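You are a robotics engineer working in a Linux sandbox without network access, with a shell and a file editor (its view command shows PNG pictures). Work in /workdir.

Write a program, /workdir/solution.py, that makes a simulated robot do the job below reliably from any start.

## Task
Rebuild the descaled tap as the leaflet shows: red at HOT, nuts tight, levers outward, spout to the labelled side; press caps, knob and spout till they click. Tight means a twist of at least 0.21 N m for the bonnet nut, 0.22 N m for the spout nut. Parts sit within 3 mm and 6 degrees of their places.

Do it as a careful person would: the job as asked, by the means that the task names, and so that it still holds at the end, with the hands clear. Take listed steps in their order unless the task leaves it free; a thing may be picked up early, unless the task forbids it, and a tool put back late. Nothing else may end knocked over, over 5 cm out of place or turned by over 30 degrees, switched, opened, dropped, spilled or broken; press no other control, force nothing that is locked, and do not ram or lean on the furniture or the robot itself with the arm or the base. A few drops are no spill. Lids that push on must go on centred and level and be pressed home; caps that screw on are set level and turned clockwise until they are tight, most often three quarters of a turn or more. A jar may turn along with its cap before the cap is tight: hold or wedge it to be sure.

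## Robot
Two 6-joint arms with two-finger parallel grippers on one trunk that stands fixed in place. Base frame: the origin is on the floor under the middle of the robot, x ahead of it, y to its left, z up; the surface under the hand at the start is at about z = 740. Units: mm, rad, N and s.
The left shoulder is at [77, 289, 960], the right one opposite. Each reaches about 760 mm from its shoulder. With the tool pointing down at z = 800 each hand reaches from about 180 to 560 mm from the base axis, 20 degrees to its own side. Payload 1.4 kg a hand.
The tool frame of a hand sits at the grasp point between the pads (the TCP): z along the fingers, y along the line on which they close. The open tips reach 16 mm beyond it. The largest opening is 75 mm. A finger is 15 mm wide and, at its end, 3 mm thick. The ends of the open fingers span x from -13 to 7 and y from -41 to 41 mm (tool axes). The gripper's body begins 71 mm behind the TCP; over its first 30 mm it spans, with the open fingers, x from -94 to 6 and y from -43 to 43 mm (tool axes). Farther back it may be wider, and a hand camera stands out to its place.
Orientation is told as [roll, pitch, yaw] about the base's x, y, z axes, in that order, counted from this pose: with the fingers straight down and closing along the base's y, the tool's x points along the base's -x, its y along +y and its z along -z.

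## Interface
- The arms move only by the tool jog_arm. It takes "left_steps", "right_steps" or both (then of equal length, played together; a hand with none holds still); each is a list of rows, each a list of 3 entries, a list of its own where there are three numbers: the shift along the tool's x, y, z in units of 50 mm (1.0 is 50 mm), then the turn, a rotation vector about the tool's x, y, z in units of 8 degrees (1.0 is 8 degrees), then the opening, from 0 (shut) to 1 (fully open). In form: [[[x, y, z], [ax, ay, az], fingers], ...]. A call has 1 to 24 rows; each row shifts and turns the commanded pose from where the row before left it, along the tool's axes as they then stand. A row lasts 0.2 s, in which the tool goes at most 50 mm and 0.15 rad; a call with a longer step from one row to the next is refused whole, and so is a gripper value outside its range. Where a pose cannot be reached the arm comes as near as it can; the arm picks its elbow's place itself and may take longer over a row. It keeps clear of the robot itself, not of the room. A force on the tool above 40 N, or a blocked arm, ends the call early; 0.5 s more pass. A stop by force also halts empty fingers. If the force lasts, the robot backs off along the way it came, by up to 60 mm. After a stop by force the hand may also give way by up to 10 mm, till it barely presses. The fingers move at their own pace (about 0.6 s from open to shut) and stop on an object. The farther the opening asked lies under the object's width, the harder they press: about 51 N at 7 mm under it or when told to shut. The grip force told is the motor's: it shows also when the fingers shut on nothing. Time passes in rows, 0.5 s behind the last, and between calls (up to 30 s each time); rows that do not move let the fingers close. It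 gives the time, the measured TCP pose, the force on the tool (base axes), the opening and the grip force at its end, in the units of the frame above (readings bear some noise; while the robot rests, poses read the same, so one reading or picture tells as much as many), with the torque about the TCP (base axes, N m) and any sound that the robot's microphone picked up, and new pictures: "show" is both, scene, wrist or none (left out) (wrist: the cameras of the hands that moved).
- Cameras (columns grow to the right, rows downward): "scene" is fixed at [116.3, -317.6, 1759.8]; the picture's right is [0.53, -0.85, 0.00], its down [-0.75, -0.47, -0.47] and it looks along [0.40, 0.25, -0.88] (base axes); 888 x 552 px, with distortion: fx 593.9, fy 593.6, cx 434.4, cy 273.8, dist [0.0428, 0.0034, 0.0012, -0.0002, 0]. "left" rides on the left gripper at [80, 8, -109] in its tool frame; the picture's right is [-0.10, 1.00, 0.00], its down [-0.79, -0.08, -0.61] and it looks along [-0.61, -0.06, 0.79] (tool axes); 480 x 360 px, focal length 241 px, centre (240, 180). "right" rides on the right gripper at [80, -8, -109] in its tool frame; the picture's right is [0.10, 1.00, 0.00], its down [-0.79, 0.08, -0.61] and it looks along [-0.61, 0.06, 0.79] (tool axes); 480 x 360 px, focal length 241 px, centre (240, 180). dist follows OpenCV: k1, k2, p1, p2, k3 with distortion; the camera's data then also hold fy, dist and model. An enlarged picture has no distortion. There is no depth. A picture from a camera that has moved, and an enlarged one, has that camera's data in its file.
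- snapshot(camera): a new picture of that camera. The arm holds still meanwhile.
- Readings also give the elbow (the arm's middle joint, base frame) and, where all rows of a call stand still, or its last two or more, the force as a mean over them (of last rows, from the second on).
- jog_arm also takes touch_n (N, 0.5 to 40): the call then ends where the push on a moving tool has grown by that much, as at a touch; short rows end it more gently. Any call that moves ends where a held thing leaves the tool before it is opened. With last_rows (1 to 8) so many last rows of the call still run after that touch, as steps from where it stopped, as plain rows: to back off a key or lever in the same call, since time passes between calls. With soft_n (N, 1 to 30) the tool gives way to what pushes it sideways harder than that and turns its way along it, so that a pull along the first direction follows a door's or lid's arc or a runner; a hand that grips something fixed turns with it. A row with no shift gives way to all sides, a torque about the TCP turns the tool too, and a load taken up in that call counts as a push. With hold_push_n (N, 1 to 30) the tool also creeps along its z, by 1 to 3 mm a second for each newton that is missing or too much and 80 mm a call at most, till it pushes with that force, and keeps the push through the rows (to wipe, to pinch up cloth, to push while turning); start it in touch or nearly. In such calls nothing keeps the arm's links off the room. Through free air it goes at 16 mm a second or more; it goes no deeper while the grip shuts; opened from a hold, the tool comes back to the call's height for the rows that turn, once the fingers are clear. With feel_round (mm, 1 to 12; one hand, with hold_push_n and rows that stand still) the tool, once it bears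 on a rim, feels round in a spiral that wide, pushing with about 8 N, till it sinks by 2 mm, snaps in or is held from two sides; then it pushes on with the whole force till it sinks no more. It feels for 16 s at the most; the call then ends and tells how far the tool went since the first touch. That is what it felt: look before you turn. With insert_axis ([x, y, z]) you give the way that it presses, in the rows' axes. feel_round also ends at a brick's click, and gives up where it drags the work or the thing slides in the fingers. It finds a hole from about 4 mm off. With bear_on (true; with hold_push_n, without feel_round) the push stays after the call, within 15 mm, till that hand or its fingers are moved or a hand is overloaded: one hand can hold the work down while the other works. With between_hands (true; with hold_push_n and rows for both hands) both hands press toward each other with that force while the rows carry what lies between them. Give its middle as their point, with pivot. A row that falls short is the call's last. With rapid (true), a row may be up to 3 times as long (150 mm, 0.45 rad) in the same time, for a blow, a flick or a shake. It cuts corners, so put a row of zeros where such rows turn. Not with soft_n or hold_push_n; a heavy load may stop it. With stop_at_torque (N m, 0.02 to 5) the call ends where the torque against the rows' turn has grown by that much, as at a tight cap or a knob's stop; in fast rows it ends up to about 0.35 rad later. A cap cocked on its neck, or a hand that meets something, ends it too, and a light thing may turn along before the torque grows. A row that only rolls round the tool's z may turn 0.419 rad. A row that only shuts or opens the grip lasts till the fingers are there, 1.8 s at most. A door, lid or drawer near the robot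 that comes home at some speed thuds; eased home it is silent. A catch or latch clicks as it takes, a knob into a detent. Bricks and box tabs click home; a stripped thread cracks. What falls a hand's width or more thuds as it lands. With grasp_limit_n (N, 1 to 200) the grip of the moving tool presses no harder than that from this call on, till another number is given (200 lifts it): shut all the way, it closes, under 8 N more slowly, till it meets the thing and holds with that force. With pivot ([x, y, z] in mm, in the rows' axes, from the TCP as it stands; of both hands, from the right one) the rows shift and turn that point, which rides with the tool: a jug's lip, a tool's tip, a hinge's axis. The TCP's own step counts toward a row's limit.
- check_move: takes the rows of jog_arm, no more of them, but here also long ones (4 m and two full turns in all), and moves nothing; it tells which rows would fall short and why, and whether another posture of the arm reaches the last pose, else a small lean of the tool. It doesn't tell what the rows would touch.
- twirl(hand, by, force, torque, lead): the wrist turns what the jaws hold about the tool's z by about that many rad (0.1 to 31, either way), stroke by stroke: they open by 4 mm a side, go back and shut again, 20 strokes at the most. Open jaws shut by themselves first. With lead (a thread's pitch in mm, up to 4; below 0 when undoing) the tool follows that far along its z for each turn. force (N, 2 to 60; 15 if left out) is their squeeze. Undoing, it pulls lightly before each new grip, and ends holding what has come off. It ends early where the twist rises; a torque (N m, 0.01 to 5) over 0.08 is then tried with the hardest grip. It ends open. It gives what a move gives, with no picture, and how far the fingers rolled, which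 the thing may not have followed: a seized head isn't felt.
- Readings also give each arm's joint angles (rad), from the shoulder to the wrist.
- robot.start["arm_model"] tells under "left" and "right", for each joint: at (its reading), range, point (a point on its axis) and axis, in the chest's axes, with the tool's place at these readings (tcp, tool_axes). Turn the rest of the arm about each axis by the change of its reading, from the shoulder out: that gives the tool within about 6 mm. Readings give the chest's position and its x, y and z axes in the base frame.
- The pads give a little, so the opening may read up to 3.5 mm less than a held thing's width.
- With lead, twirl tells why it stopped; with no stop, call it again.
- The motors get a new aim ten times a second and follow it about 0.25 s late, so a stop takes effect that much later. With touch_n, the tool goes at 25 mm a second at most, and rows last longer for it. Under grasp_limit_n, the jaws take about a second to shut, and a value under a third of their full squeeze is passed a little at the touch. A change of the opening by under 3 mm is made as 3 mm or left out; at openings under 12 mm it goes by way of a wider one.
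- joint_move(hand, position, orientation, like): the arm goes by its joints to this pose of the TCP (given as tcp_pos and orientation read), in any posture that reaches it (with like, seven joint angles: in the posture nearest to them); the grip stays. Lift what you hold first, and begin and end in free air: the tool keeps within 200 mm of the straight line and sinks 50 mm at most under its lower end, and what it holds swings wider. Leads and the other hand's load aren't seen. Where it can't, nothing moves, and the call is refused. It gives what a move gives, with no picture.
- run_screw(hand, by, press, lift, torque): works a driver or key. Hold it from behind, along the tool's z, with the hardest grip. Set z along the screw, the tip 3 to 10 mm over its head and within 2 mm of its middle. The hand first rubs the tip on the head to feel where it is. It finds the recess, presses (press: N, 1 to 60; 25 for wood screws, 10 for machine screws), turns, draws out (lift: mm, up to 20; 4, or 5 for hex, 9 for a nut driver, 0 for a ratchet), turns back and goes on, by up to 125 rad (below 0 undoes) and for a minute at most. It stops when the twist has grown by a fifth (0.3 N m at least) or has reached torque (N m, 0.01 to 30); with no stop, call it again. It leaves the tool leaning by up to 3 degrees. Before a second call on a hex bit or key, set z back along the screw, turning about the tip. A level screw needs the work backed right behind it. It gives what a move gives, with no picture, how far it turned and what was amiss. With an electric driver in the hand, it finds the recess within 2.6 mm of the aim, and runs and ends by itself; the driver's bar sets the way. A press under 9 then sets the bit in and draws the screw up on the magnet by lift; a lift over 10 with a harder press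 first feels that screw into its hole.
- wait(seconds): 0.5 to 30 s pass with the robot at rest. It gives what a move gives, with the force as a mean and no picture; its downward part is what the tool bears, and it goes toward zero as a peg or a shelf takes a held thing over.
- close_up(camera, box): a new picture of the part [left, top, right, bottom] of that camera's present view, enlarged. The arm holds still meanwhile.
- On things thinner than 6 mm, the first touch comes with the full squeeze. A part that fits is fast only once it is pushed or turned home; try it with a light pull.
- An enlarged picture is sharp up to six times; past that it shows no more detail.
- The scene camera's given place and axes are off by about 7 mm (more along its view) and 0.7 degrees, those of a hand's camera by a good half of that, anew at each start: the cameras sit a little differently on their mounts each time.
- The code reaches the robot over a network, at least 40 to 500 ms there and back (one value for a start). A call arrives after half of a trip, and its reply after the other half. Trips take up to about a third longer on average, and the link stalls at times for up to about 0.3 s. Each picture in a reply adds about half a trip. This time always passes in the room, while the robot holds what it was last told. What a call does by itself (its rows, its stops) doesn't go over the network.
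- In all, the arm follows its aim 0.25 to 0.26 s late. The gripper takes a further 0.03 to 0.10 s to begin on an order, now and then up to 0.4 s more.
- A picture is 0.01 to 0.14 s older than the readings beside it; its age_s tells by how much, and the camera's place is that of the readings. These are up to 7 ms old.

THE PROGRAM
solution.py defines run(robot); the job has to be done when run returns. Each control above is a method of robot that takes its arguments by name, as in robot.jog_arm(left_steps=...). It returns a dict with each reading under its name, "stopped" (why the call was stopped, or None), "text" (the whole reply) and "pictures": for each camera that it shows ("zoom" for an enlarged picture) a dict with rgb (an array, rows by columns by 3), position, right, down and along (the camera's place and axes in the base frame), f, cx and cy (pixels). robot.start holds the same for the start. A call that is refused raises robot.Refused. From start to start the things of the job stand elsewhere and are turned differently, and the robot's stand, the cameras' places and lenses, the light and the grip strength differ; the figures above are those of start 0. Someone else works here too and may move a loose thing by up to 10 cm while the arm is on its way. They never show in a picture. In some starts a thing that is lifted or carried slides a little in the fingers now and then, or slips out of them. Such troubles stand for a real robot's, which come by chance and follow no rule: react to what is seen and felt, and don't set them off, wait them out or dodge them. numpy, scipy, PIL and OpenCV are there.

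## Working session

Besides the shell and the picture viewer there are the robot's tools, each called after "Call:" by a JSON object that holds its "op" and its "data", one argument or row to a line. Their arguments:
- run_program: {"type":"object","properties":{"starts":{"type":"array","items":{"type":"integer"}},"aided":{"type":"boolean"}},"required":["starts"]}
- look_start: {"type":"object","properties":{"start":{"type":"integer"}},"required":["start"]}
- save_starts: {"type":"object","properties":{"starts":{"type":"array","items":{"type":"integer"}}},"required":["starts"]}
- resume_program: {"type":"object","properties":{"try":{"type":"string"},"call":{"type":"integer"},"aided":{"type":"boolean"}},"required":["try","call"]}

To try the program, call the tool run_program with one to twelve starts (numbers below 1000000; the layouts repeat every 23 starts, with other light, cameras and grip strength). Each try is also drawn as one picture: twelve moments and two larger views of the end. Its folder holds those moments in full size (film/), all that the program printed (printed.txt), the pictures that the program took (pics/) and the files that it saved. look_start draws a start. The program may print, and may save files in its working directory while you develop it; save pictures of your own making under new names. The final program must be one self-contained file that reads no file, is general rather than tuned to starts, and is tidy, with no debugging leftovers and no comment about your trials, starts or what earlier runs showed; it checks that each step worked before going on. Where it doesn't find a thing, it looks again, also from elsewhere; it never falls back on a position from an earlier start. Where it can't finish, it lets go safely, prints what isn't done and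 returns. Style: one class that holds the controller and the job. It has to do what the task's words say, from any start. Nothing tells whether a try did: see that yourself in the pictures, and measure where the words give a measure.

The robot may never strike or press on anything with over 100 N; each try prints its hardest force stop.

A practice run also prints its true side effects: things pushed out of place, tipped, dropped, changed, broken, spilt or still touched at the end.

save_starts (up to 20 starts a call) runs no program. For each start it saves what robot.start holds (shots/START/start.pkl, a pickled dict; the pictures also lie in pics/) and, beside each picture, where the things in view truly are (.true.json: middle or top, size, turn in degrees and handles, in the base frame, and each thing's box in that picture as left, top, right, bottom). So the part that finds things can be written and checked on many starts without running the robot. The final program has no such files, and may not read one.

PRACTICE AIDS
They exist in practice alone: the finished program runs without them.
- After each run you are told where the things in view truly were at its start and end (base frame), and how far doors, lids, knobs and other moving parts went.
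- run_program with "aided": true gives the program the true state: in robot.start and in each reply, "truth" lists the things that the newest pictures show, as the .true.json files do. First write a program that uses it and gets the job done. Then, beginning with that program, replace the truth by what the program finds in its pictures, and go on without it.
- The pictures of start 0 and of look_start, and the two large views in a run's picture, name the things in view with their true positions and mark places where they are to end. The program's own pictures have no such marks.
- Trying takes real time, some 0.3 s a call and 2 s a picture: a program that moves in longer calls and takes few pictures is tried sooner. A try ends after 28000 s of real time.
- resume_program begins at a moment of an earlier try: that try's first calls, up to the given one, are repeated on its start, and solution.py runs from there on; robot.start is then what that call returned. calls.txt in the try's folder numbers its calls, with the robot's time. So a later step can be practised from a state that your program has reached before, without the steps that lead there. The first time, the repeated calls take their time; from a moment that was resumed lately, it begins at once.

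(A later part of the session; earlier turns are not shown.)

```bash
cd /workdir; kill -- -9975; cat src/a_head.py src/b_uparts.py src/b_vkinds.py src/c_const.py src/b_tap.py
```

```text
"""Rebuilds the basin tap, part by part, in the order of its leaflet.

Lengths are in mm, angles in rad.  Poses are 4 x 4 matrices.  A small motion is six numbers: a shift, then a rotation
vector about a given point.
"""
import re
from contextlib import suppress
from itertools import product
from types import SimpleNamespace as Record

import cv2
import numpy as np
from scipy.optimize import least_squares
from scipy.spatial import cKDTree
from scipy.spatial.transform import Rotation

DEG = np.pi / 180
AHEAD, LEFT, UP = np.eye(3)
FINGERS_DOWN = np.diag([-1.0, 1.0, -1.0])
UNTURNED = np.zeros((1, 3))
TIPPED = np.vstack([UNTURNED] + [[np.cos(a), np.sin(a), 0] for a in np.arange(6) * np.pi / 3]) * 9 * DEG
JOINTS = [0, 1, 3, 4, 5, 6]
FINGERTIP, PAD = np.array([7.0, 0.0, 16.0]), np.array([0.5, 0.0, 12.0])
TIP_CORNERS, HEEL = np.array([FINGERTIP, [-6, 0, 16]]), np.array([[-94, 50, -64], [-94, -50, -64]])
CAMERA_BODY, CAMERA_RADIUS = np.array([87.0, 0.0, -118.0]), 30.0


# ---------------------------------------------------------------------------------------------------------------- poses

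def turn(vector):
    return cv2.Rodrigues(np.array(vector, float))[0]


def frame(position=(0, 0, 0), rotation=np.eye(3)):
    pose = np.eye(4)
    pose[:3, :3], pose[:3, 3] = rotation, position
    return pose


def inverse(pose):
    return frame(-pose[:3, :3].T @ pose[:3, 3], pose[:3, :3].T)


def apply(pose, points):
    return np.asarray(points, float) @ pose[:3, :3].T + pose[:3, 3]


def shifted(pose, by):
    return frame(pose[:3, 3] + by, pose[:3, :3])


def shifts(*ranges):
    """All shifts on a grid, as poses.  Each range is an array of vectors."""
    vectors = np.zeros((1, 3))
    for steps in ranges:
        vectors = (vectors[:, None] + steps).reshape(-1, 3)
    poses = np.tile(np.eye(4), (len(vectors), 1, 1))
    poses[:, :3, 3] = vectors
    return poses


def both_ways(direction, reach, step):
    return np.outer(np.arange(-int(reach / step), int(reach / step) + 1) * step, direction)


def motion(step, pivot):
    rotation = turn(step[3:])
    return frame(pivot + step[:3] - rotation @ pivot, rotation)


def difference(start, end):
    return np.r_[end[:3, 3] - start[:3, 3], Rotation.from_matrix(end[:3, :3] @ start[:3, :3].T).as_rotvec()]


def leaning(tilt, yaw):
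    """The tool's orientation with the fingers leaning by tilt from straight down toward the heading yaw."""
    return turn([0, 0, yaw]) @ turn([0, -tilt, 0]) @ FINGERS_DOWN


def spin(angle, point=np.zeros(3)):
    """A turn about the vertical through a point."""
    return motion(np.array([0, 0, 0, 0, 0, angle]), point)


def lean_of(pose):
    return float(np.arccos(np.clip(pose[2, 2], -1, 1)))


def resting(place, yaw=0.0, tipped=0, height=0.0):
    """The pose of a thing over a place, with its top tipped by so many degrees toward the heading yaw."""
    return frame(place + height * UP, turn(yaw * UP) @ turn(tipped * DEG * LEFT))


def tipping(pose):
    """By how many degrees a thing at rest is tipped, in steps of six."""
    return 6 * round(lean_of(pose) / (6 * DEG)) if lean_of(pose) > 45 * DEG else 0


def bearing(vector):
    return float(np.arctan2(vector[1], vector[0]))


def wrap(angle, period=2 * np.pi):
    return (angle + period / 2) % period - period / 2


def unit(vectors):
    return vectors / np.maximum(np.linalg.norm(vectors, axis=-1, keepdims=True), 1e-9)


def norm(vector):
    return float(np.linalg.norm(vector))



STUB, RISER, BOW, DROP, TUBE = 32.5, 86.3, 48, 22, 8.9


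def spout_solids():
    """The riser is left without edges: its chrome mirrors streaks that look more like its outline than its outline does."""
    angles = np.linspace(0, np.pi, 11)
    bow = np.column_stack([BOW * (1 - np.cos(angles)), 0 * angles, STUB + RISER + BOW * np.sin(angles)])
    foot = lathe([(0, 0), (3.7, 0), (4.7, 1), (4.7, STUB), (12.5, STUB), (12.5, STUB + 5.8), (TUBE, STUB + 8.6),
                  (TUBE, STUB + 14), (0, STUB + 14)], rims=[1, 2, 4, 5, 6])
    riser = rod((STUB + 13) * UP, bow[0], TUBE)
    riser.edges = lambda eye: np.zeros((0, 6))
    outlet = lathe([(0, -DROP), (10.1, -DROP), (10.1, 12 - DROP), (TUBE, 12 - DROP), (TUBE, 0), (0, 0)], frame(bow[-1]),
                   rims=[1, 2])
    return [foot, riser, outlet] + [rod(a, b, TUBE) for a, b in zip(bow, bow[1:])]


SHAPES = {
    'ring': [lathe([(14.3, 0), (24, 0), (24.45, 0.45), (24.45, 6.9), (23.5, 8), (14.3, 8), (13.55, 7.1), (13.55, 0.8)],
                   rims=[2, 3, 4, 5, 6, 7])],
    'washer': [lathe([(3.5, 0), (7.8, 0), (8.25, 0.45), (8.25, 9.55), (7.8, 10), (4.3, 10), (3.5, 9.2)], rims=[2, 3, 6],
                     bends=[4])],
    'seal': [lathe([(9.9, 0), (12, 0), (12.45, 0.45), (12.45, 9.55), (12, 10), (9.9, 10), (9.2, 9.3), (9.2, 0.7)],
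                   rims=[2, 3, 6, 7], bends=[4])],
    'cartridge': [lathe([(0, 0), (6.5, 0), (7.5, 1), (7.5, 14), (11.45, 14), (11.45, 18), (7.5, 18), (7.5, 33), (6.5, 34),
                         (3.9, 34), (3.9, 53), (2.9, 54), (0, 54)], rims=[2, 4, 5, 6, 7, 9, 10, 11], bends=[8])],
    'bonnet nut': [lathe([(13.2, 0), (16, 0), (16, 14), (7.83, 14), (7.83, 10), (13.2, 10)], sides=6, rims=[1, 2, 3])],
    'spout nut': [lathe([(13.2, 0), (17.9, 0), (17.9, 28), (13.2, 40), (6.8, 40), (5.55, 38.5), (5.55, 30), (13.2, 22)],
                        rims=[1, 3, 4, 5])],
    'bell': [lathe([(21, 0), (23.45, 0), (23.45, 25), (22.3, 30), (19, 36.5), (13.5, 42), (7.95, 42), (7.95, 39), (21, 27)],
                   rims=[1, 5, 6], bends=[2, 3, 4])],
    'lever': [lathe([(4.2, 0), (12, 0), (12.5, 0.5), (12.5, 12.5), (12, 13), (5.1, 13), (4.2, 12.1)], rims=[2, 3, 5, 6]),
              lathe([(0, 12), (3.8, 12), (6.2, 56), (5.4, 62), (2.3, 65.3), (0, 65.3)],
                    frame([0, 0, 7], turn([0, np.pi / 2, 0])), rims=[4], bends=[2, 3])],
    'cap': [lathe([(0, 0), (8.95, 0), (8.95, 7.2), (8.05, 10.25), (4.5, 11.6), (0, 12)], rims=[1, 2, 3], bends=[4])],
    'rod': [lathe([(0, 0), (2, 0), (2.95, 1), (2.95, 89), (2, 90), (0, 90)], rims=[2, 3, 4])],
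    'knob': [lathe([(0, 0), (8, 0), (8, 7.75), (8, 13.6), (6.95, 15.6), (5.25, 17.3), (0, 18)], rims=[1, 2], bends=[3, 4, 5])],
    'spout': spout_solids(),
}


def kind(hold, width, squeeze, gates, seat, sights, period=0, headings=(), tilts=range(8, 57, 6), entry=7.0, play=0.6):
    """How a kind of part is handled.  hold: how high up the fingertips take it; width and squeeze (N): the grip there.
    gates: the heights over the table at which its bottom meets something on its way down; entry: how far it is taken
    past each; play: how far off it may be there; seat: the height at which it ends.  sights: the (x, z, span) of what is
    looked at meanwhile.  Parts that are not round have a period, and the headings from which the hand can take them.
    Angles are in degrees."""
    return Record(hold=hold * UP, width=width, squeeze=squeeze, gates=gates, entry=entry, play=play, seat=seat,
                  sights=sights, period=period * DEG, keyed=period == 360, headings=np.array(headings) * DEG,
                  tilts=np.array(tilts) * DEG, opening=width + 16.0)


KINDS = {
    'ring': kind(1.2, 48.9, 40, (80,), 50, [(0, -6, 98)]),
    'seal': kind(2, 24.9, 20, (80,), 66, [(0, -2, 70)], entry=1),
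    'washer': kind(3.5, 16.5, 20, (80,), 56, [(0, -2, 70)], entry=1),
    'cartridge': kind(21, 15, 40, (80,), 66, [(0, 17, 85)], tilts=range(8, 69, 6)),
    'bonnet nut': kind(2, 32, 40, (120, 90), 74, [(0, -3, 70)], 60, range(30, 360, 60)),
    'spout nut': kind(10, 35.8, 40, (80,), 58, [(0, 12, 76)]),
    'bell': kind(8, 46.9, 40, (120, 88, 61), 58, [(0, 10, 94)]),
    'lever': kind(2, 25, 40, (120,), 100, [(20, 0, 90)], 360, [*range(-30, 31, 15), *range(135, 226, 15)]),
    'cap': kind(3.5, 17.9, 30, (120,), 113.5, [(0, -4, 70)]),
    'rod': kind(70, 5.9, 30, (68,), 50, [(0, 10, 70), (0, 62, 90)]),
    'knob': kind(4, 16, 45, (140,), 133, [(0, -22, 115)]),
    'spout': kind(STUB + 30, 2 * TUBE, 200, (98,), 98 - STUB, [(0, 22, 90), (BOW, 120, 170)], 360,
                  [*range(100, 131, 3), *range(230, 261, 3)], range(62, 75, 3), 10, 1.3),
}

# Rubber parts are held by closing the fingers only to these openings.
SOFT = {'seal': 17.0, 'washer': 13.3}

# Parts that sit tight: the opening with which the fingertips push them home, and the height at which they bear on them.
PUSHED = {'seal': (19.5, 10), 'washer': (0, 10), 'cartridge': (0, 54), 'cap': (0, 12), 'knob': (0, 18)}
CLICKING = 'cap', 'knob', 'spout'

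# What the parts weigh (N), where that is enough to bend the arm.
WEIGHTS = {'spout': 1.3}

# Parts that stay free to swing: the point by which they are set straight, its width, and how far off it may end.
HANDLES = {'lever': ((47, 0, 3), 11.5, 2.2), 'knob': ((0, 0, 4), 16, 2.0)}

# A lever hangs a little till its cap is on.
DROOP = motion(np.array([0, 0, 0, 0, 4 * DEG, 0]), 12.5 * AHEAD)

# The colours of parts against the table's, as logarithms of ratios; how high the parts in the rack stand.
TINTS = {('seal', None): (-0.4, 0.07, -0.44), ('washer', None): (-0.72, -0.88, -1.0), ('knob', None): (-0.1, -0.3, -0.8),
         ('bonnet nut', None): (-0.13, -0.22, -0.95), ('cap', 'red'): (0.5, -0.6, -0.8), ('cap', 'blue'): (-0.5, -0.3, 0.1)}
RACKED = {'cartridge': 24, 'rod': 0, 'spout': 38 - STUB}

# How a part may come to rest after a fall: by how many degrees it is tipped, and how high its bottom's middle is then.
FALLEN = {'seal': {90: 12.45}, 'washer': {90: 8.25}, 'cartridge': {102: 15}, 'rod': {90: 2.95},
          'bonnet nut': {90: 16, 180: 14}, 'spout nut': {90: 17.9, 180: 40}, 'bell': {90: 23.45, 180: 42},
          'cap': {90: 8.95, 180: 12}, 'knob': {90: 8, 180: 18}}

# The leaflet's steps: each part, its colour, and its post (1 on the HOT side, -1 on the COLD side, 0 in the middle).
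STEPS = [('ring', None, 1), ('ring', None, 0), ('ring', None, -1),
         ('seal', None, 0), ('washer', None, 1), ('washer', None, -1),
         ('cartridge', 'red', 1), ('cartridge', 'blue', -1),
         ('bonnet nut', None, 1), ('bonnet nut', None, -1), ('spout nut', None, 0),
         ('bell', None, 1), ('bell', None, -1), ('lever', None, -1), ('lever', None, 1),
         ('cap', 'red', 1), ('cap', 'blue', -1), ('rod', None, 0), ('knob', None, 0), ('spout', None, 0)]

# The joints: how far each trails its aim (moving up, moving down), and how it answers a short kick.
LAG = np.array([[6, 30, 12, 22, 18, 15], [-6, -37, -25, -22, -18, -15]]) / 1000
KICK = np.array([15, 45, 0, 30, 26, 19]) / 1000
PULSE_YIELD = np.array([0.45, 0.6, 1, 0.44, 0.33, 0.37])
LONGEST_PULSE = np.array([5, 8, 1, 14, 14, 20]) / 1000
SCATTER = np.array([1.5, 2.0, 0, 0.8, 0.6, 0.6]) / 1000
SHOULDER, ELBOW = 1, 2
STIFFNESS = np.array([80, 80, 80, 10, 10, 10]) * 1000.0
STRAIGHTEST_ELBOW = 0.5

# How far an arm's joint zeros, base and camera may be off, and what a calibrated arm still misses.
CALIBRATION_SPREAD = np.r_[[0.03] * 6, 14, 14, 2.5, 0.004, 0.004, 0.015, 0.3, 0.3, 0.3, [0.005] * 3]
MODEL_ERROR = np.array([0.8, 0.8, 0.8, 0.004, 0.004, 0.004])

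TABLE = 740.0
OVERHEAD = 235.0
HOVER = 4.0
TRAVEL_GAP = 20.0
STROKE = 60 * DEG
TIGHT = 0.4
ASKEW = 7 * DEG
RELAY_COST = 12.0
ATTEMPTS = 7
PUSHES = np.array([2, 5, 8, 11, 15, 19, 23, 27, 31, 34])


class Setback(Exception):
    """A step did not work as planned."""


class TapBuilder:
    def __init__(self, robot):
        self.robot, self.clicked = robot, False
        self.scene_camera = self.camera_pose(robot.start['pictures']['scene'])
        self.arms = self.left, self.right = self.make_arm('left'), self.make_arm('right')
        self.tap, self.rack, self.hot_side = None, None, 0
        self.parts = [Record(name=name, colour=colour, kind=KINDS[name], solids=SHAPES[name], state='lost', pose=None,
                             seat=None, grip=None, route=None, tried=[], on_post=False, jammed=False, sag=0.0)
                      for name, colour, _ in STEPS]

    @staticmethod
    def camera_pose(picture):
        axes = np.array([picture['right'], picture['down'], picture['along']]).T
        return frame(picture['position'], Rotation.from_matrix(axes).as_matrix())


# --------------------------------------------------------------------------------------------------------------- models
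# The tap's frame stands on the table under the middle post, with -x toward the labels.

SIDE_POST = 76.0
GUIDE = 33.0


def tap_solids():
    solids = board(58, 130, 30.3, 2.5) + [block([-42, -95, 30], [42, 95, 49.5])]
    for side in (1, -1):
        corners = [(-58.1, side * y, z) for y, z in ((56, 9.7), (96, 9.7), (96, 23.7), (56, 23.7), (56, 9.7))]
        solids += [block([0, 0, 0], [1, 1, 1], zip(corners, corners[1:])),
                   lathe([(0, 49), (4.2, 49), (4.2, 50), (0, 50)], frame([-32, side * 61, 0]), rims=[2]),
                   lathe([(0, 50), (12.8, 50), (12.8, 79.6), (12.6, 80), (9.9, 80), (8.7, 78.9), (8.7, 58), (0, 58)],
                         frame([0, side * SIDE_POST, 0]), rims=[3, 5])]
    return solids + [
        lathe([(0, 50), (12.8, 50), (12.8, 66), (8.8, 66), (8.8, 79.3), (8.3, 80), (6, 80), (5.05, 79), (5.05, 58), (0, 58)],
              rims=[2, 4, 7]),
        lathe([(0, 50), (6.75, 50), (6.75, 68), (4, 68), (3.15, 67.2), (3.15, 50)], frame([GUIDE, 0, 0]), rims=[2, 4])]


def rack_solids():
    return board(22, 110, 38, 1)
```

```bash
cd /workdir; cat src/p_plan.py src/m_motion.py
```

```text
    # -------------------------------------------------------------------------------------------------------- planning

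    def bodies(self, without=None):
        """All that stands on the table."""
        fixtures = [body for body in (self.tap, self.rack) if body]
        return fixtures + [part for part in self.parts if part is not without and part.state not in ('lost', 'held')]

    def obstacles(self, without=None):
        return np.vstack([np.zeros(3)] + [skin(body) for body in self.bodies(without)])

    def gap(self, pose, obstacles, narrow, wide):
        """How near the hand at a pose comes to the obstacles or, with its camera or its body, to the table."""
        near = obstacles[np.abs(obstacles[:, :2] - pose[:2, 3]).max(1) < 230]
        return min(gripper_gap(apply(inverse(pose), near), narrow, wide),
                   apply(pose, CAMERA_BODY)[2] - CAMERA_RADIUS - TABLE, apply(pose, HEEL)[:, 2].min() - TABLE)

    def raised(self, arm, pose, height):
        """The pose at a greater height; drawn toward the shoulder or leaning more, if the reach calls for that."""
        pose = shifted(pose, max(height - pose[2, 3], 0) * UP)
        inward = unit((arm.points[0] - pose[:3, 3]) * [1, 1, 0])
        for amount in range(30):
            for pull, lean in (8, 0), (0, 2 * DEG), (8, 2 * DEG):
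                eased = motion(amount * np.r_[pull * inward, lean * np.cross(UP, inward)], pose[:3, 3]) @ pose
                if self.solve(arm, eased) is not None:
                    return eased
        raise Setback('a pose is out of reach')

    def travel(self, arm, goal):
        """Goes up, across and down to a pose, just high enough to clear everything."""
        start, obstacles, arm.post = self.tool(arm), self.obstacles(), None
        tree = cKDTree(obstacles)
        load = skin(Record(pose=arm.held.grip, solids=arm.held.solids))[::3] if arm.held else FINGERTIP[None]

        def clear(q):
            pose = self.tool(arm, q)
            points = apply(pose, load)
            return min(self.gap(pose, obstacles, 0, max(arm.width, arm.opening)), points[:, 2].min() - TABLE,
                       tree.query(points, distance_upper_bound=50)[0].min()) > TRAVEL_GAP

        for height in np.arange(min(start[2, 3], goal[2, 3]), max(start[2, 3], goal[2, 3]) + 330, 20):
            first, last = self.raised(arm, start, height), self.raised(arm, goal, max(height, goal[2, 3] + 30 * bool(arm.held)))
            rise = self.line(arm, start, first, 18, arm.q)
            over = self.solve(arm, last)
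            across = np.linspace(rise[-1], over, int(np.abs(over - rise[-1]).max() / 0.06) + 2)
            if all(clear(q) for q in across):
                break
        self.expect(self.follow(arm, [*rise, *across, *self.line(arm, last, goal, 18, over)]))

    @staticmethod
    def expect(stopped):
        if stopped:
            raise Setback(f'the arm stopped: {stopped}')

    def park(self, arm):
        """Takes an arm out of the scene camera's view."""
        if arm.post != 'parked':
            self.travel(arm, frame([230, arm.side * 500, TABLE + 250], leaning(0, arm.side * 0.8)))
            arm.post = 'parked'

    def stand_by(self, arm):
        """Takes an arm to where it leaves room for the other one and watches the tap from the side."""
        if arm.post != 'watching':
            self.set_fingers(arm, 75)
            self.travel(arm, shifted(frame(self.tap.pose[:3, 3], leaning(30 * DEG, -arm.side * 55 * DEG)),
                                     [-165, arm.side * 235, 215]))
            arm.post = 'watching'

    def make_room(self, arm, point):
        """Gets the other arm out of the way of one that is to work at a point."""
        other = self.other(arm)
        if (point[1] - self.tap.pose[1, 3]) * other.side > 0:
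            self.park(other)
        elif other.post != 'parked':
            self.stand_by(other)

    @staticmethod
    def grip_pose(part, pose, tilt, yaw):
        """The tool's pose when it holds a part that stands at pose."""
        short = 6 * max(0.0, 1 - tilt / (45 * DEG)) * np.array([np.cos(yaw), np.sin(yaw), 0])
        return frame(apply(pose, part.kind.hold) - short, leaning(tilt, yaw)) @ frame(-FINGERTIP)

    def grips(self, part, pose, seated=False, strains=None):
        """The ways to hold a part at a pose, by the name of the grip: for each the cost, the arm and the tool's pose.
        A part can be carried from one pose to another with a grip of the same name."""
        point, obstacles = apply(pose, part.kind.hold), self.obstacles(part)
        aside = np.linalg.norm(obstacles[:, :2] - point[:2], axis=1)
        obstacles = obstacles[(aside > 27) | ((aside > 14) & (obstacles[:, 2] > point[2]))]
        screwed = seated and 'nut' in part.name
        bow = skin(Record(pose=pose, solids=part.solids[2:])) if part.name == 'spout' else np.zeros((1, 3))
        lifts = (0, 25, part.kind.gates[0] - part.kind.seat + 25 if seated else 50)
        found, strains = {}, {} if strains is None else strains
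        for arm in [self.right] if screwed else self.arms:
            heading = bearing(point - arm.points[0])
            if norm((point - arm.points[0])[:2]) > 720:
                continue
            if part.kind.period and not screwed:
                yaws = bearing(pose[:3, 0]) + part.kind.headings
            else:
                yaws = heading + np.arange(-75, 76, 15) * DEG
            for tilt in part.kind.tilts:
                for index, yaw in enumerate(yaws):
                    swing = wrap(yaw - heading - screwed * STROKE / 2)
                    grip, place = self.grip_pose(part, pose, tilt, yaw), (arm.name, tilt, round(swing, 3))
                    if place not in strains:
                        poses = [shifted(grip, lift * UP) for lift in lifts] + [spin(-STROKE, point) @ grip] * screwed
                        strains[place] = np.inf if abs(swing) > 2 else self.strain(arm, poses, obstacles, part.kind, bow)
                    cost = strains[place] + swing ** 2 + (tilt / (30 * DEG) - 0.5) ** 2
                    name = arm.name, round(tilt / DEG), index if part.kind.keyed else 0
                    if cost < found.get(name, (np.inf,))[0]:
                        found[name] = cost, arm, grip
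        return found

    def turning_grips(self, part, pose):
        """The ways to hold a fallen part, at a pose, so that it can be carried or given a quarter turn.  Near the table
        the hand leans by 12 degrees less than a full quarter turn calls for; the part then drops into place."""
        body, tipped, obstacles = Record(pose=pose, solids=part.solids), tipping(pose), self.obstacles(part)
        point, floor = apply(pose, part.kind.hold + 7 * UP), skin(body)[:, 2].min()
        if tipped % 180:
            ways = [(bearing(pose[:3, 2]), tipped), (bearing(-pose[:3, 2]), -tipped)]
        else:
            ways = [(bearing(pose[:3, 0]) + yaw, tipped) for yaw in np.arange(30, 360, 60 if part.kind.period else 20) * DEG]
        found = {}
        for arm, (yaw, pitch), tilt in product(self.arms, ways, (-34, -10, 8, 26, 56)):
            swing = wrap(yaw - bearing(point - arm.points[0]))
            if abs(swing) > 2 or norm((point - arm.points[0])[:2]) > 680:
                continue
            grip = frame(point, leaning(min(tilt, 44) * DEG, yaw)) @ frame(-PAD)
            grip = shifted(grip, max(0.0, floor + 1.5 - apply(grip, TIP_CORNERS)[:, 2].min()) * UP)
            cost = self.strain(arm, [grip, shifted(grip, 40 * UP)], obstacles, part.kind) + swing ** 2 / 2
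            name = arm.name, (tilt + pitch) % 360, 0
            if cost < found.get(name, (np.inf,))[0]:
                found[name] = cost, arm, grip
        return found

    def strain(self, arm, poses, obstacles, kind, carried=np.zeros((1, 3))):
        """How awkward it is for an arm to work at these poses.  Carried obstacles count at the first one only."""
        q, elbow, room = None, np.inf, np.inf
        for pose in poses:
            q = self.solve(arm, pose, q)
            if q is None:
                return np.inf
            elbow, room = min(elbow, q[2]), min(room, (np.minimum(q - arm.limits[:, 0], arm.limits[:, 1] - q)).min())
        gap = min(self.gap(poses[0], carried, kind.width, kind.opening),
                  *(self.gap(pose, obstacles, kind.width, kind.opening) for pose in poses))
        if gap < 1 or elbow < STRAIGHTEST_ELBOW + 0.08 or room < 0.15:
            return np.inf
        return (max(0.0, 12 - gap) / 4) ** 2 + (max(0.0, 0.95 - elbow) / 0.25) ** 2 + (max(0.0, 0.4 - room) / 0.2) ** 2

    @staticmethod
    def best_carry(taking, onward):
        """The cheapest of the grips at a pose with which there is a way onward: its cost and its name."""
        return min(((taking[name][0] + onward[name][0], name) for name in taking if name in onward), default=(np.inf, None))

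    def free_spots(self, part):
        """Places in front of the tap where a part can be put down, the roomiest first."""
        obstacles = self.obstacles(part)
        tree = cKDTree(obstacles[obstacles[:, 2] < TABLE + 200, :2])
        spots = np.array([[x, y, 0] for x in range(-150, -99, 15) for y in range(-90, 181, 15)]) + self.tap.pose[:3, 3]
        room = np.minimum(tree.query(spots[:, :2])[0], 75) - 0.05 * np.abs(spots[:, 1])
        chosen = []
        for spot in spots[np.argsort(-room)]:
            if len(chosen) < 3 + 2 * bool(tipping(part.pose)) and all(norm(spot - other) > 40 for other in chosen):
                chosen.append(spot)
        return chosen, tree

    def stops(self, part):
        """The poses in which a part can be left on the table on its way, each with the grips that it allows."""
        (spots, tree), fallen, stops = self.free_spots(part), tipping(part.pose), []
        for spot in spots:
            poses = [resting(spot, yaw) for yaw in np.arange(0, part.kind.period or 0.1, 15 * DEG) if part.name not in RACKED]
            if fallen:
                poses += [resting(spot, yaw * DEG, *min(FALLEN[part.name].items())) @ frame(-part.kind.hold / 2)
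                          for yaw in range(0, 360, 20)]
            strains = {}
            for pose in poses:
                if tree.query(skin(Record(pose=pose, solids=part.solids))[:, :2])[0].min() > 15:
                    stops.append((pose, {**({} if tipping(pose) else self.grips(part, pose, strains=strains)),
                                         **(self.turning_grips(part, pose) if fallen else {})}))
        return stops

    def plan(self, part):
        """How to take a part to its seat or, if one grip cannot do that, to the first stop on its way there.  Returns the
        tool's pose for taking it, and its route: the arm, the tool's pose at the end, and the stop or None.  Grips that
        have been tried count as worse."""
        taking = self.turning_grips(part, part.pose) if tipping(part.pose) else self.grips(part, part.pose)
        taking = {name: (cost + 3 * part.tried.count(name), arm, grip) for name, (cost, arm, grip) in taking.items()}
        onward = {name: (*grip, None) for name, grip in self.grips(part, part.seat, True).items()
                  if part.name in RACKED or name[1] < 56 or not tipping(part.pose)}
        if self.best_carry(taking, onward)[0] > RELAY_COST:
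            for stop, grips in self.stops(part) * 3:
                rest = self.best_carry(grips, onward)[0] + RELAY_COST
                for name, (cost, arm, grip) in grips.items():
                    if cost + rest < onward.get(name, (np.inf,))[0]:
                        onward[name] = cost + rest, arm, grip, stop
        name = self.best_carry(taking, onward)[1]
        if name is None:
            return None, None
        part.tried.append(name)
        return taking[name][2], onward[name][1:]
    # ------------------------------------------------------------------------------------------------------ kinematics

    def make_arm(self, name):
        start = self.robot.start
        model = start['arm_model'][name]
        chest = frame(start['chest position'], np.array(start['chest axes']).T)
        tool = Rotation.from_matrix(np.array(model['tool_axes']).T).as_matrix()
        arm = Record(name=name, side=1 if name == 'left' else -1, at=np.array(model['at'])[JOINTS],
                     limits=np.array(model['range'])[JOINTS], points=apply(chest, np.array(model['point'])[JOINTS]),
                     axes=unit(np.array(model['axis'])[JOINTS] @ chest[:3, :3].T), home=chest @ frame(model['tcp'], tool),
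                     base=np.eye(4), zero=np.zeros(6), lag=LAG.copy(), kick=np.zeros((2, 6)),
                     opening=75.0, sightings=[], fit=np.zeros(18), held=None, in_step=False, post=None,
                     fingers_seen=False)
        arm.q, arm.aim = arm.at.copy(), arm.at.copy()
        self.read(arm, start)
        arm.mount = inverse(arm.reading) @ self.camera_pose(start['pictures'][name])
        arm.given_mount = arm.mount.copy()
        return arm

    @staticmethod
    def forward(arm, q):
        """The tool's pose and Jacobian at the joint angles q."""
        rotation, shift, points, axes = np.eye(3), np.zeros(3), [], []
        for point, axis, angle in zip(arm.points, arm.axes, q - arm.at):
            points.append(rotation @ point + shift)
            axes.append(rotation @ axis)
            rotation = rotation @ turn(axis * angle)
            shift = points[-1] - rotation @ point
        pose, axes = frame(shift, rotation) @ arm.home, np.array(axes)
        return pose, np.vstack([np.cross(axes, pose[:3, 3] - points).T, axes.T])

    def solve(self, arm, pose, q=None):
        """The joint readings at which the tool truly stands at pose, or None if that is out of reach."""
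        goal, weight = inverse(arm.base) @ pose, np.array([1, 1, 1, 200, 200, 200])
        if q is None:
            q = np.array([bearing(goal[:3, 3] - arm.points[0]), 0.8, 1.2, 0.9, 1.57, 0.0])
        q = q + arm.zero
        low, high = arm.limits[:, 0] + 0.06, arm.limits[:, 1] - 0.06
        low[2] = STRAIGHTEST_ELBOW
        for _ in range(25):
            now, jacobian = self.forward(arm, q)
            error = difference(now, goal) * weight
            if norm(error) < 0.02:
                return q - arm.zero
            step = np.linalg.lstsq(jacobian * weight[:, None], error, rcond=None)[0]
            q = np.clip(q + step / max(1, 2.5 * np.abs(step).max()), low, high)
        return None

    def tool(self, arm, q=None):
        """Where the tool truly is, now or at the joint readings q."""
        return arm.base @ self.forward(arm, arm.zero + (arm.q if q is None else q))[0]

    def jacobian(self, arm, point, q=None):
        """How a point that rides with the tool moves, and how the tool turns, with each joint."""
        pose, jacobian = self.forward(arm, arm.zero + (arm.q if q is None else q))
        jacobian = np.kron(np.eye(2), arm.base[:3, :3]) @ jacobian
        jacobian[:3] += np.cross(jacobian[3:].T, point - (arm.base @ pose)[:3, 3]).T
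        return jacobian

    # ---------------------------------------------------------------------------------------------------------- motion

    def read(self, arm, reply):
        rotation = Rotation.from_euler('xyz', reply[arm.name + '_orientation']).as_matrix() @ FINGERS_DOWN
        arm.reading = frame(reply[arm.name + '_tcp_pos'], rotation)
        arm.width, arm.grip = reply[arm.name + '_width'], reply[arm.name + '_grasp_force']
        arm.force, arm.torque = (np.array(reply[arm.name + key]) for key in ('_contact_force', '_wrist_torque'))
        q = np.array(reply[arm.name + '_joint angles'])[JOINTS]
        pose, jacobian = self.forward(arm, q)
        weight = np.array([3, 3, 3, 1000, 1000, 1000])
        arm.q = q + np.linalg.lstsq(np.vstack([jacobian * weight[:, None], 1400 * np.eye(6)]),
                                    np.r_[difference(pose, arm.reading) * weight, np.zeros(6)], rcond=None)[0]

    def call(self, control, **arguments):
        try:
            reply = getattr(self.robot, control)(**arguments)
        except self.robot.Refused as refusal:
            raise Setback(f'the robot refused: {refusal}') from refusal
        if 'left_tcp_pos' in reply:
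            for arm in self.arms:
                self.read(arm, reply)
        self.clicked |= bool(re.search('heard:.*(snap|click)', reply.get('text', '')))
        return reply

    def synchronise(self, arm):
        """Gives the arm an absolute command, so that the aim of its motors is known again.  Where the robot will not
        take one, the aim is taken to be where the arm is."""
        pose = self.forward(arm, arm.q)[0]
        orientation = Rotation.from_matrix(pose[:3, :3] @ FINGERS_DOWN).as_euler('xyz')
        arm.aim = arm.q.copy()
        with suppress(Setback):
            self.call('joint_move', hand=arm.name, position=pose[:3, 3].tolist(), orientation=orientation.tolist())
            arm.in_step = True

    def send(self, arm, aims, **options):
        """Plays joint aims as rows.  Returns why the robot stopped, or None."""
        if not arm.in_step:
            self.synchronise(arm)
        rows, row_aims, aim, pose = [], [], arm.aim, self.forward(arm, arm.aim)[0]
        for goal in aims:
            step = difference(pose, self.forward(arm, goal)[0])
            pieces = int(max(norm(step[:3]) / 48, norm(step[3:]) / 0.14)) + 1
            for piece in range(1, pieces + 1):
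                row_aims.append(aim + (goal - aim) * piece / pieces)
                after = self.forward(arm, row_aims[-1])[0]
                step = difference(np.eye(4), inverse(pose) @ after)
                rows.append([(step[:3] / 50).tolist(), (step[3:] / (8 * DEG)).tolist(), min(arm.opening / 75, 1.0)])
                pose = after
            aim = goal
        calls = -(-len(rows) // 24)
        for batch in np.array_split(np.arange(len(rows)), calls):
            reply = self.call('jog_arm', **{arm.name + '_steps': [rows[i] for i in batch]}, **options)
            arm.aim = row_aims[batch[-1]]
            if reply['stopped'] or 'out of reach' in reply['text']:
                arm.aim, arm.in_step = arm.q.copy(), False
                return reply['stopped'] or 'it fell short'
        return None

    @staticmethod
    def led(arm, q, travel=0.0):
        """The aim that brings the joints to q against their load, and their friction when they move the way of travel."""
        middle, half = arm.lag.mean(0) + (arm.held.sag if arm.held else 0), (arm.lag[0] - arm.lag[1]) / 2
        return q + middle + half * np.clip(travel / 0.001, -1, 1)

    def follow(self, arm, path, **options):
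        """Moves along a path of joint readings, slowing down toward its end so as not to overshoot.  Learns from the end
        how far each joint trails its aim."""
        lengths = np.abs(np.diff([arm.q, *path], axis=0)).max(1)
        pieces = (lengths / (0.018 + 0.45 * (lengths.sum() - lengths.cumsum()))).astype(int) + 1
        path = np.vstack([np.linspace(a, b, count + 1)[1:] for a, b, count in zip([arm.q, *path], path, pieces)])
        travel = np.diff(np.vstack([arm.q, path]), axis=0)
        aims = [self.led(arm, q, way) for q, way in zip(path, travel)]
        before = arm.q
        stopped = self.send(arm, aims + aims[-1:], **options)
        OUT.setdefault('ends', []).append((self.robot.n, arm.name, arm.held and arm.held.name, arm.q, path[-1], travel[-1], arm.aim, difference(self.tool(arm, path[-1]), self.tool(arm))))  # DEV
        if not stopped:
            for j in np.flatnonzero((np.abs(travel[-1]) > 0.001) & ((arm.q - before) * np.sign(travel[-1]) > 0.03)):
                way = int(travel[-1, j] < 0)
                arm.lag[way, j] += 0.5 * np.clip((arm.aim - self.led(arm, arm.q, travel[-1]))[j], -0.015, 0.015)
        return stopped

    def line(self, arm, start, end, stride, q):
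        """Joint readings along a straight line between two poses of the tool."""
        step = difference(start, end)
        count = int(max(norm(step[:3]), 250 * norm(step[3:])) / stride) + 1
        path = []
        for i in range(1, count + 1):
            found = self.solve(arm, motion(step * i / count, start[:3, 3]) @ start, path[-1] if path else q)
            if found is not None:
                path.append(found)
            elif i == count:
                raise Setback('a pose is out of reach')
        return path

    def lines(self, arm, poses, stride):
        path = [arm.q]
        for start, end in zip([self.tool(arm), *poses], poses):
            path += self.line(arm, start, end, stride, path[-1])
        return path[1:]

    def move(self, arm, pose, stride=20, **options):
        return self.follow(arm, self.lines(arm, [pose], stride), **options)

    def loaded(self, arm, q, force, point):
        """The aim at which the tool, held up at q, pushes straight down at a point with that force."""
        bend = self.jacobian(arm, point, q)[:3].T @ (-force * UP) / STIFFNESS
        return self.led(arm, q, bend) + bend

    def ease(self, arm):
        """Takes the load off an arm, a little at a time, without moving it."""
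        aim = self.led(arm, arm.q)
        self.send(arm, np.linspace(arm.aim, aim, int(np.abs(aim - arm.aim).max() / 0.04) + 2)[1:])

    def set_fingers(self, arm, opening, **options):
        arm.opening = opening
        self.send(arm, [arm.aim] * 3, **options)

    def pulse(self, arm, step):
        """Moves the joints by a few mrad each with one short kick, as they would stick and jump under a steady aim."""
        step = step / max(1.0, (np.abs(step) / LONGEST_PULSE).max())
        sign, size, way = np.sign(step), np.abs(step), ((step < 0).astype(int), np.arange(6))
        before, rest = arm.q, self.led(arm, arm.q)
        kick = sign * (KICK + arm.kick[way] + size / PULSE_YIELD)
        self.expect(self.send(arm, [rest, rest, rest + kick, rest + step, rest + step]))
        gone = sign * (arm.q - before)
        OUT.setdefault('pulses', []).append((arm.name, before, step, kick, arm.q - before))  # DEV
        change = np.where(gone < 0.0005, np.maximum(size, 0.0012), 0.5 * (size - gone)) / PULSE_YIELD
        arm.kick[way] = np.clip(arm.kick[way] + np.abs(sign) * np.clip(change, -0.008, 0.005), -0.6 * KICK, 0.6 * KICK)
        crept = (arm.q - before) * (sign == 0)
        arm.lag -= np.clip(crept, -0.004, 0.004) * (np.abs(crept) > 0.003)

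    def settle(self, arm, pose, point, tolerance, tries, slack=3 * DEG):
        """Brings a point of the tool to within tolerance of where it is with the tool at pose."""
        scale = np.r_[tolerance, 3 * DEG, 3 * DEG, slack]
        for _ in range(tries):
            now = self.tool(arm) @ frame(point)
            error = difference(now, pose @ frame(point)) / scale
            step = self.best_step(self.jacobian(arm, now[:3, 3]) / scale[:, None], error)
            if np.abs(error).max() < 1 or not step.any():
                return
            self.pulse(arm, step)

    @staticmethod
    def best_step(jacobian, error):
        """The joint step that is likely to leave the least error, given that every joint that moves also scatters.
        The elbow is left out: it jumps too far."""
        best, least = np.zeros(6), np.inf
        reach = np.linalg.norm(jacobian, axis=0)
        for choice in range(1, 64):
            used = np.array([choice >> j & 1 for j in range(6)], bool)
            step = np.zeros(6)
            step[used] = np.linalg.lstsq(np.vstack([jacobian[:, used], np.diag(0.2 * reach[used])]),
                                         np.r_[error, np.zeros(used.sum())], rcond=None)[0]
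            cost = norm(error - jacobian @ step) ** 2 + norm(reach * np.hypot(0.25 * step, SCATTER * used)) ** 2
            if cost < least and not used[ELBOW] and np.abs(step[used]).min() > 0.0006:
                best, least = step, cost
        return best

    def dip(self, arm, depth):
        """Lowers the tool with the shoulder alone, so that the other joints keep still, and gently, so that it stops on
        whatever it meets.  Returns how far it sank."""
        before, rest = self.tool(arm), self.led(arm, arm.q)
        goal = arm.q[SHOULDER] + depth / -self.jacobian(arm, before[:3, 3])[2, SHOULDER]
        lead, aim = 0.9 * LAG[0, SHOULDER], rest.copy()
        while lead < 1.7 * LAG[0, SHOULDER] and goal - arm.q[SHOULDER] > 0.002:
            start, aim = aim, rest.copy()
            aim[SHOULDER] = goal + lead + (arm.held.sag[SHOULDER] if arm.held else 0)
            self.expect(self.send(arm, [*np.linspace(start, aim, int(norm(aim - start) / 0.008) + 2)[1:], aim]))
            print('      dip lead %.0f left %.1f' % (lead * 1000, (goal - arm.q[SHOULDER]) * 1000), arm.force)  # DEV
            lead += np.clip(goal - arm.q[SHOULDER], 0.004, 0.012)
        return before[2, 3] - self.tool(arm)[2, 3]


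    def bear_down(self, arm, point, done, limit, listening=False):
        """Pushes down at a point, harder and harder, till done() holds or the robot stops.  The shoulder alone moves;
        the other joints only take up their share of the load.  A click between two calls would go unheard, so while it is
        listening for one, each push rises and falls within a call."""
        rest, bend = self.led(arm, arm.q), -self.jacobian(arm, point)[2] / STIFFNESS
        for force in PUSHES[PUSHES <= limit]:
            rest[SHOULDER] = arm.q[SHOULDER] + LAG[0, SHOULDER]
            aim = rest + force * bend
            aims = [*np.linspace(arm.aim, aim, 5)[1:], aim]
            if listening:
                aims += [aim] * 5 + list(np.linspace(aim, rest + 0.5 * force * bend, 4)[1:])
            stopped = self.send(arm, aims)
            print('    bear', force, arm.force)  # DEV
            if stopped or done():
                return
```

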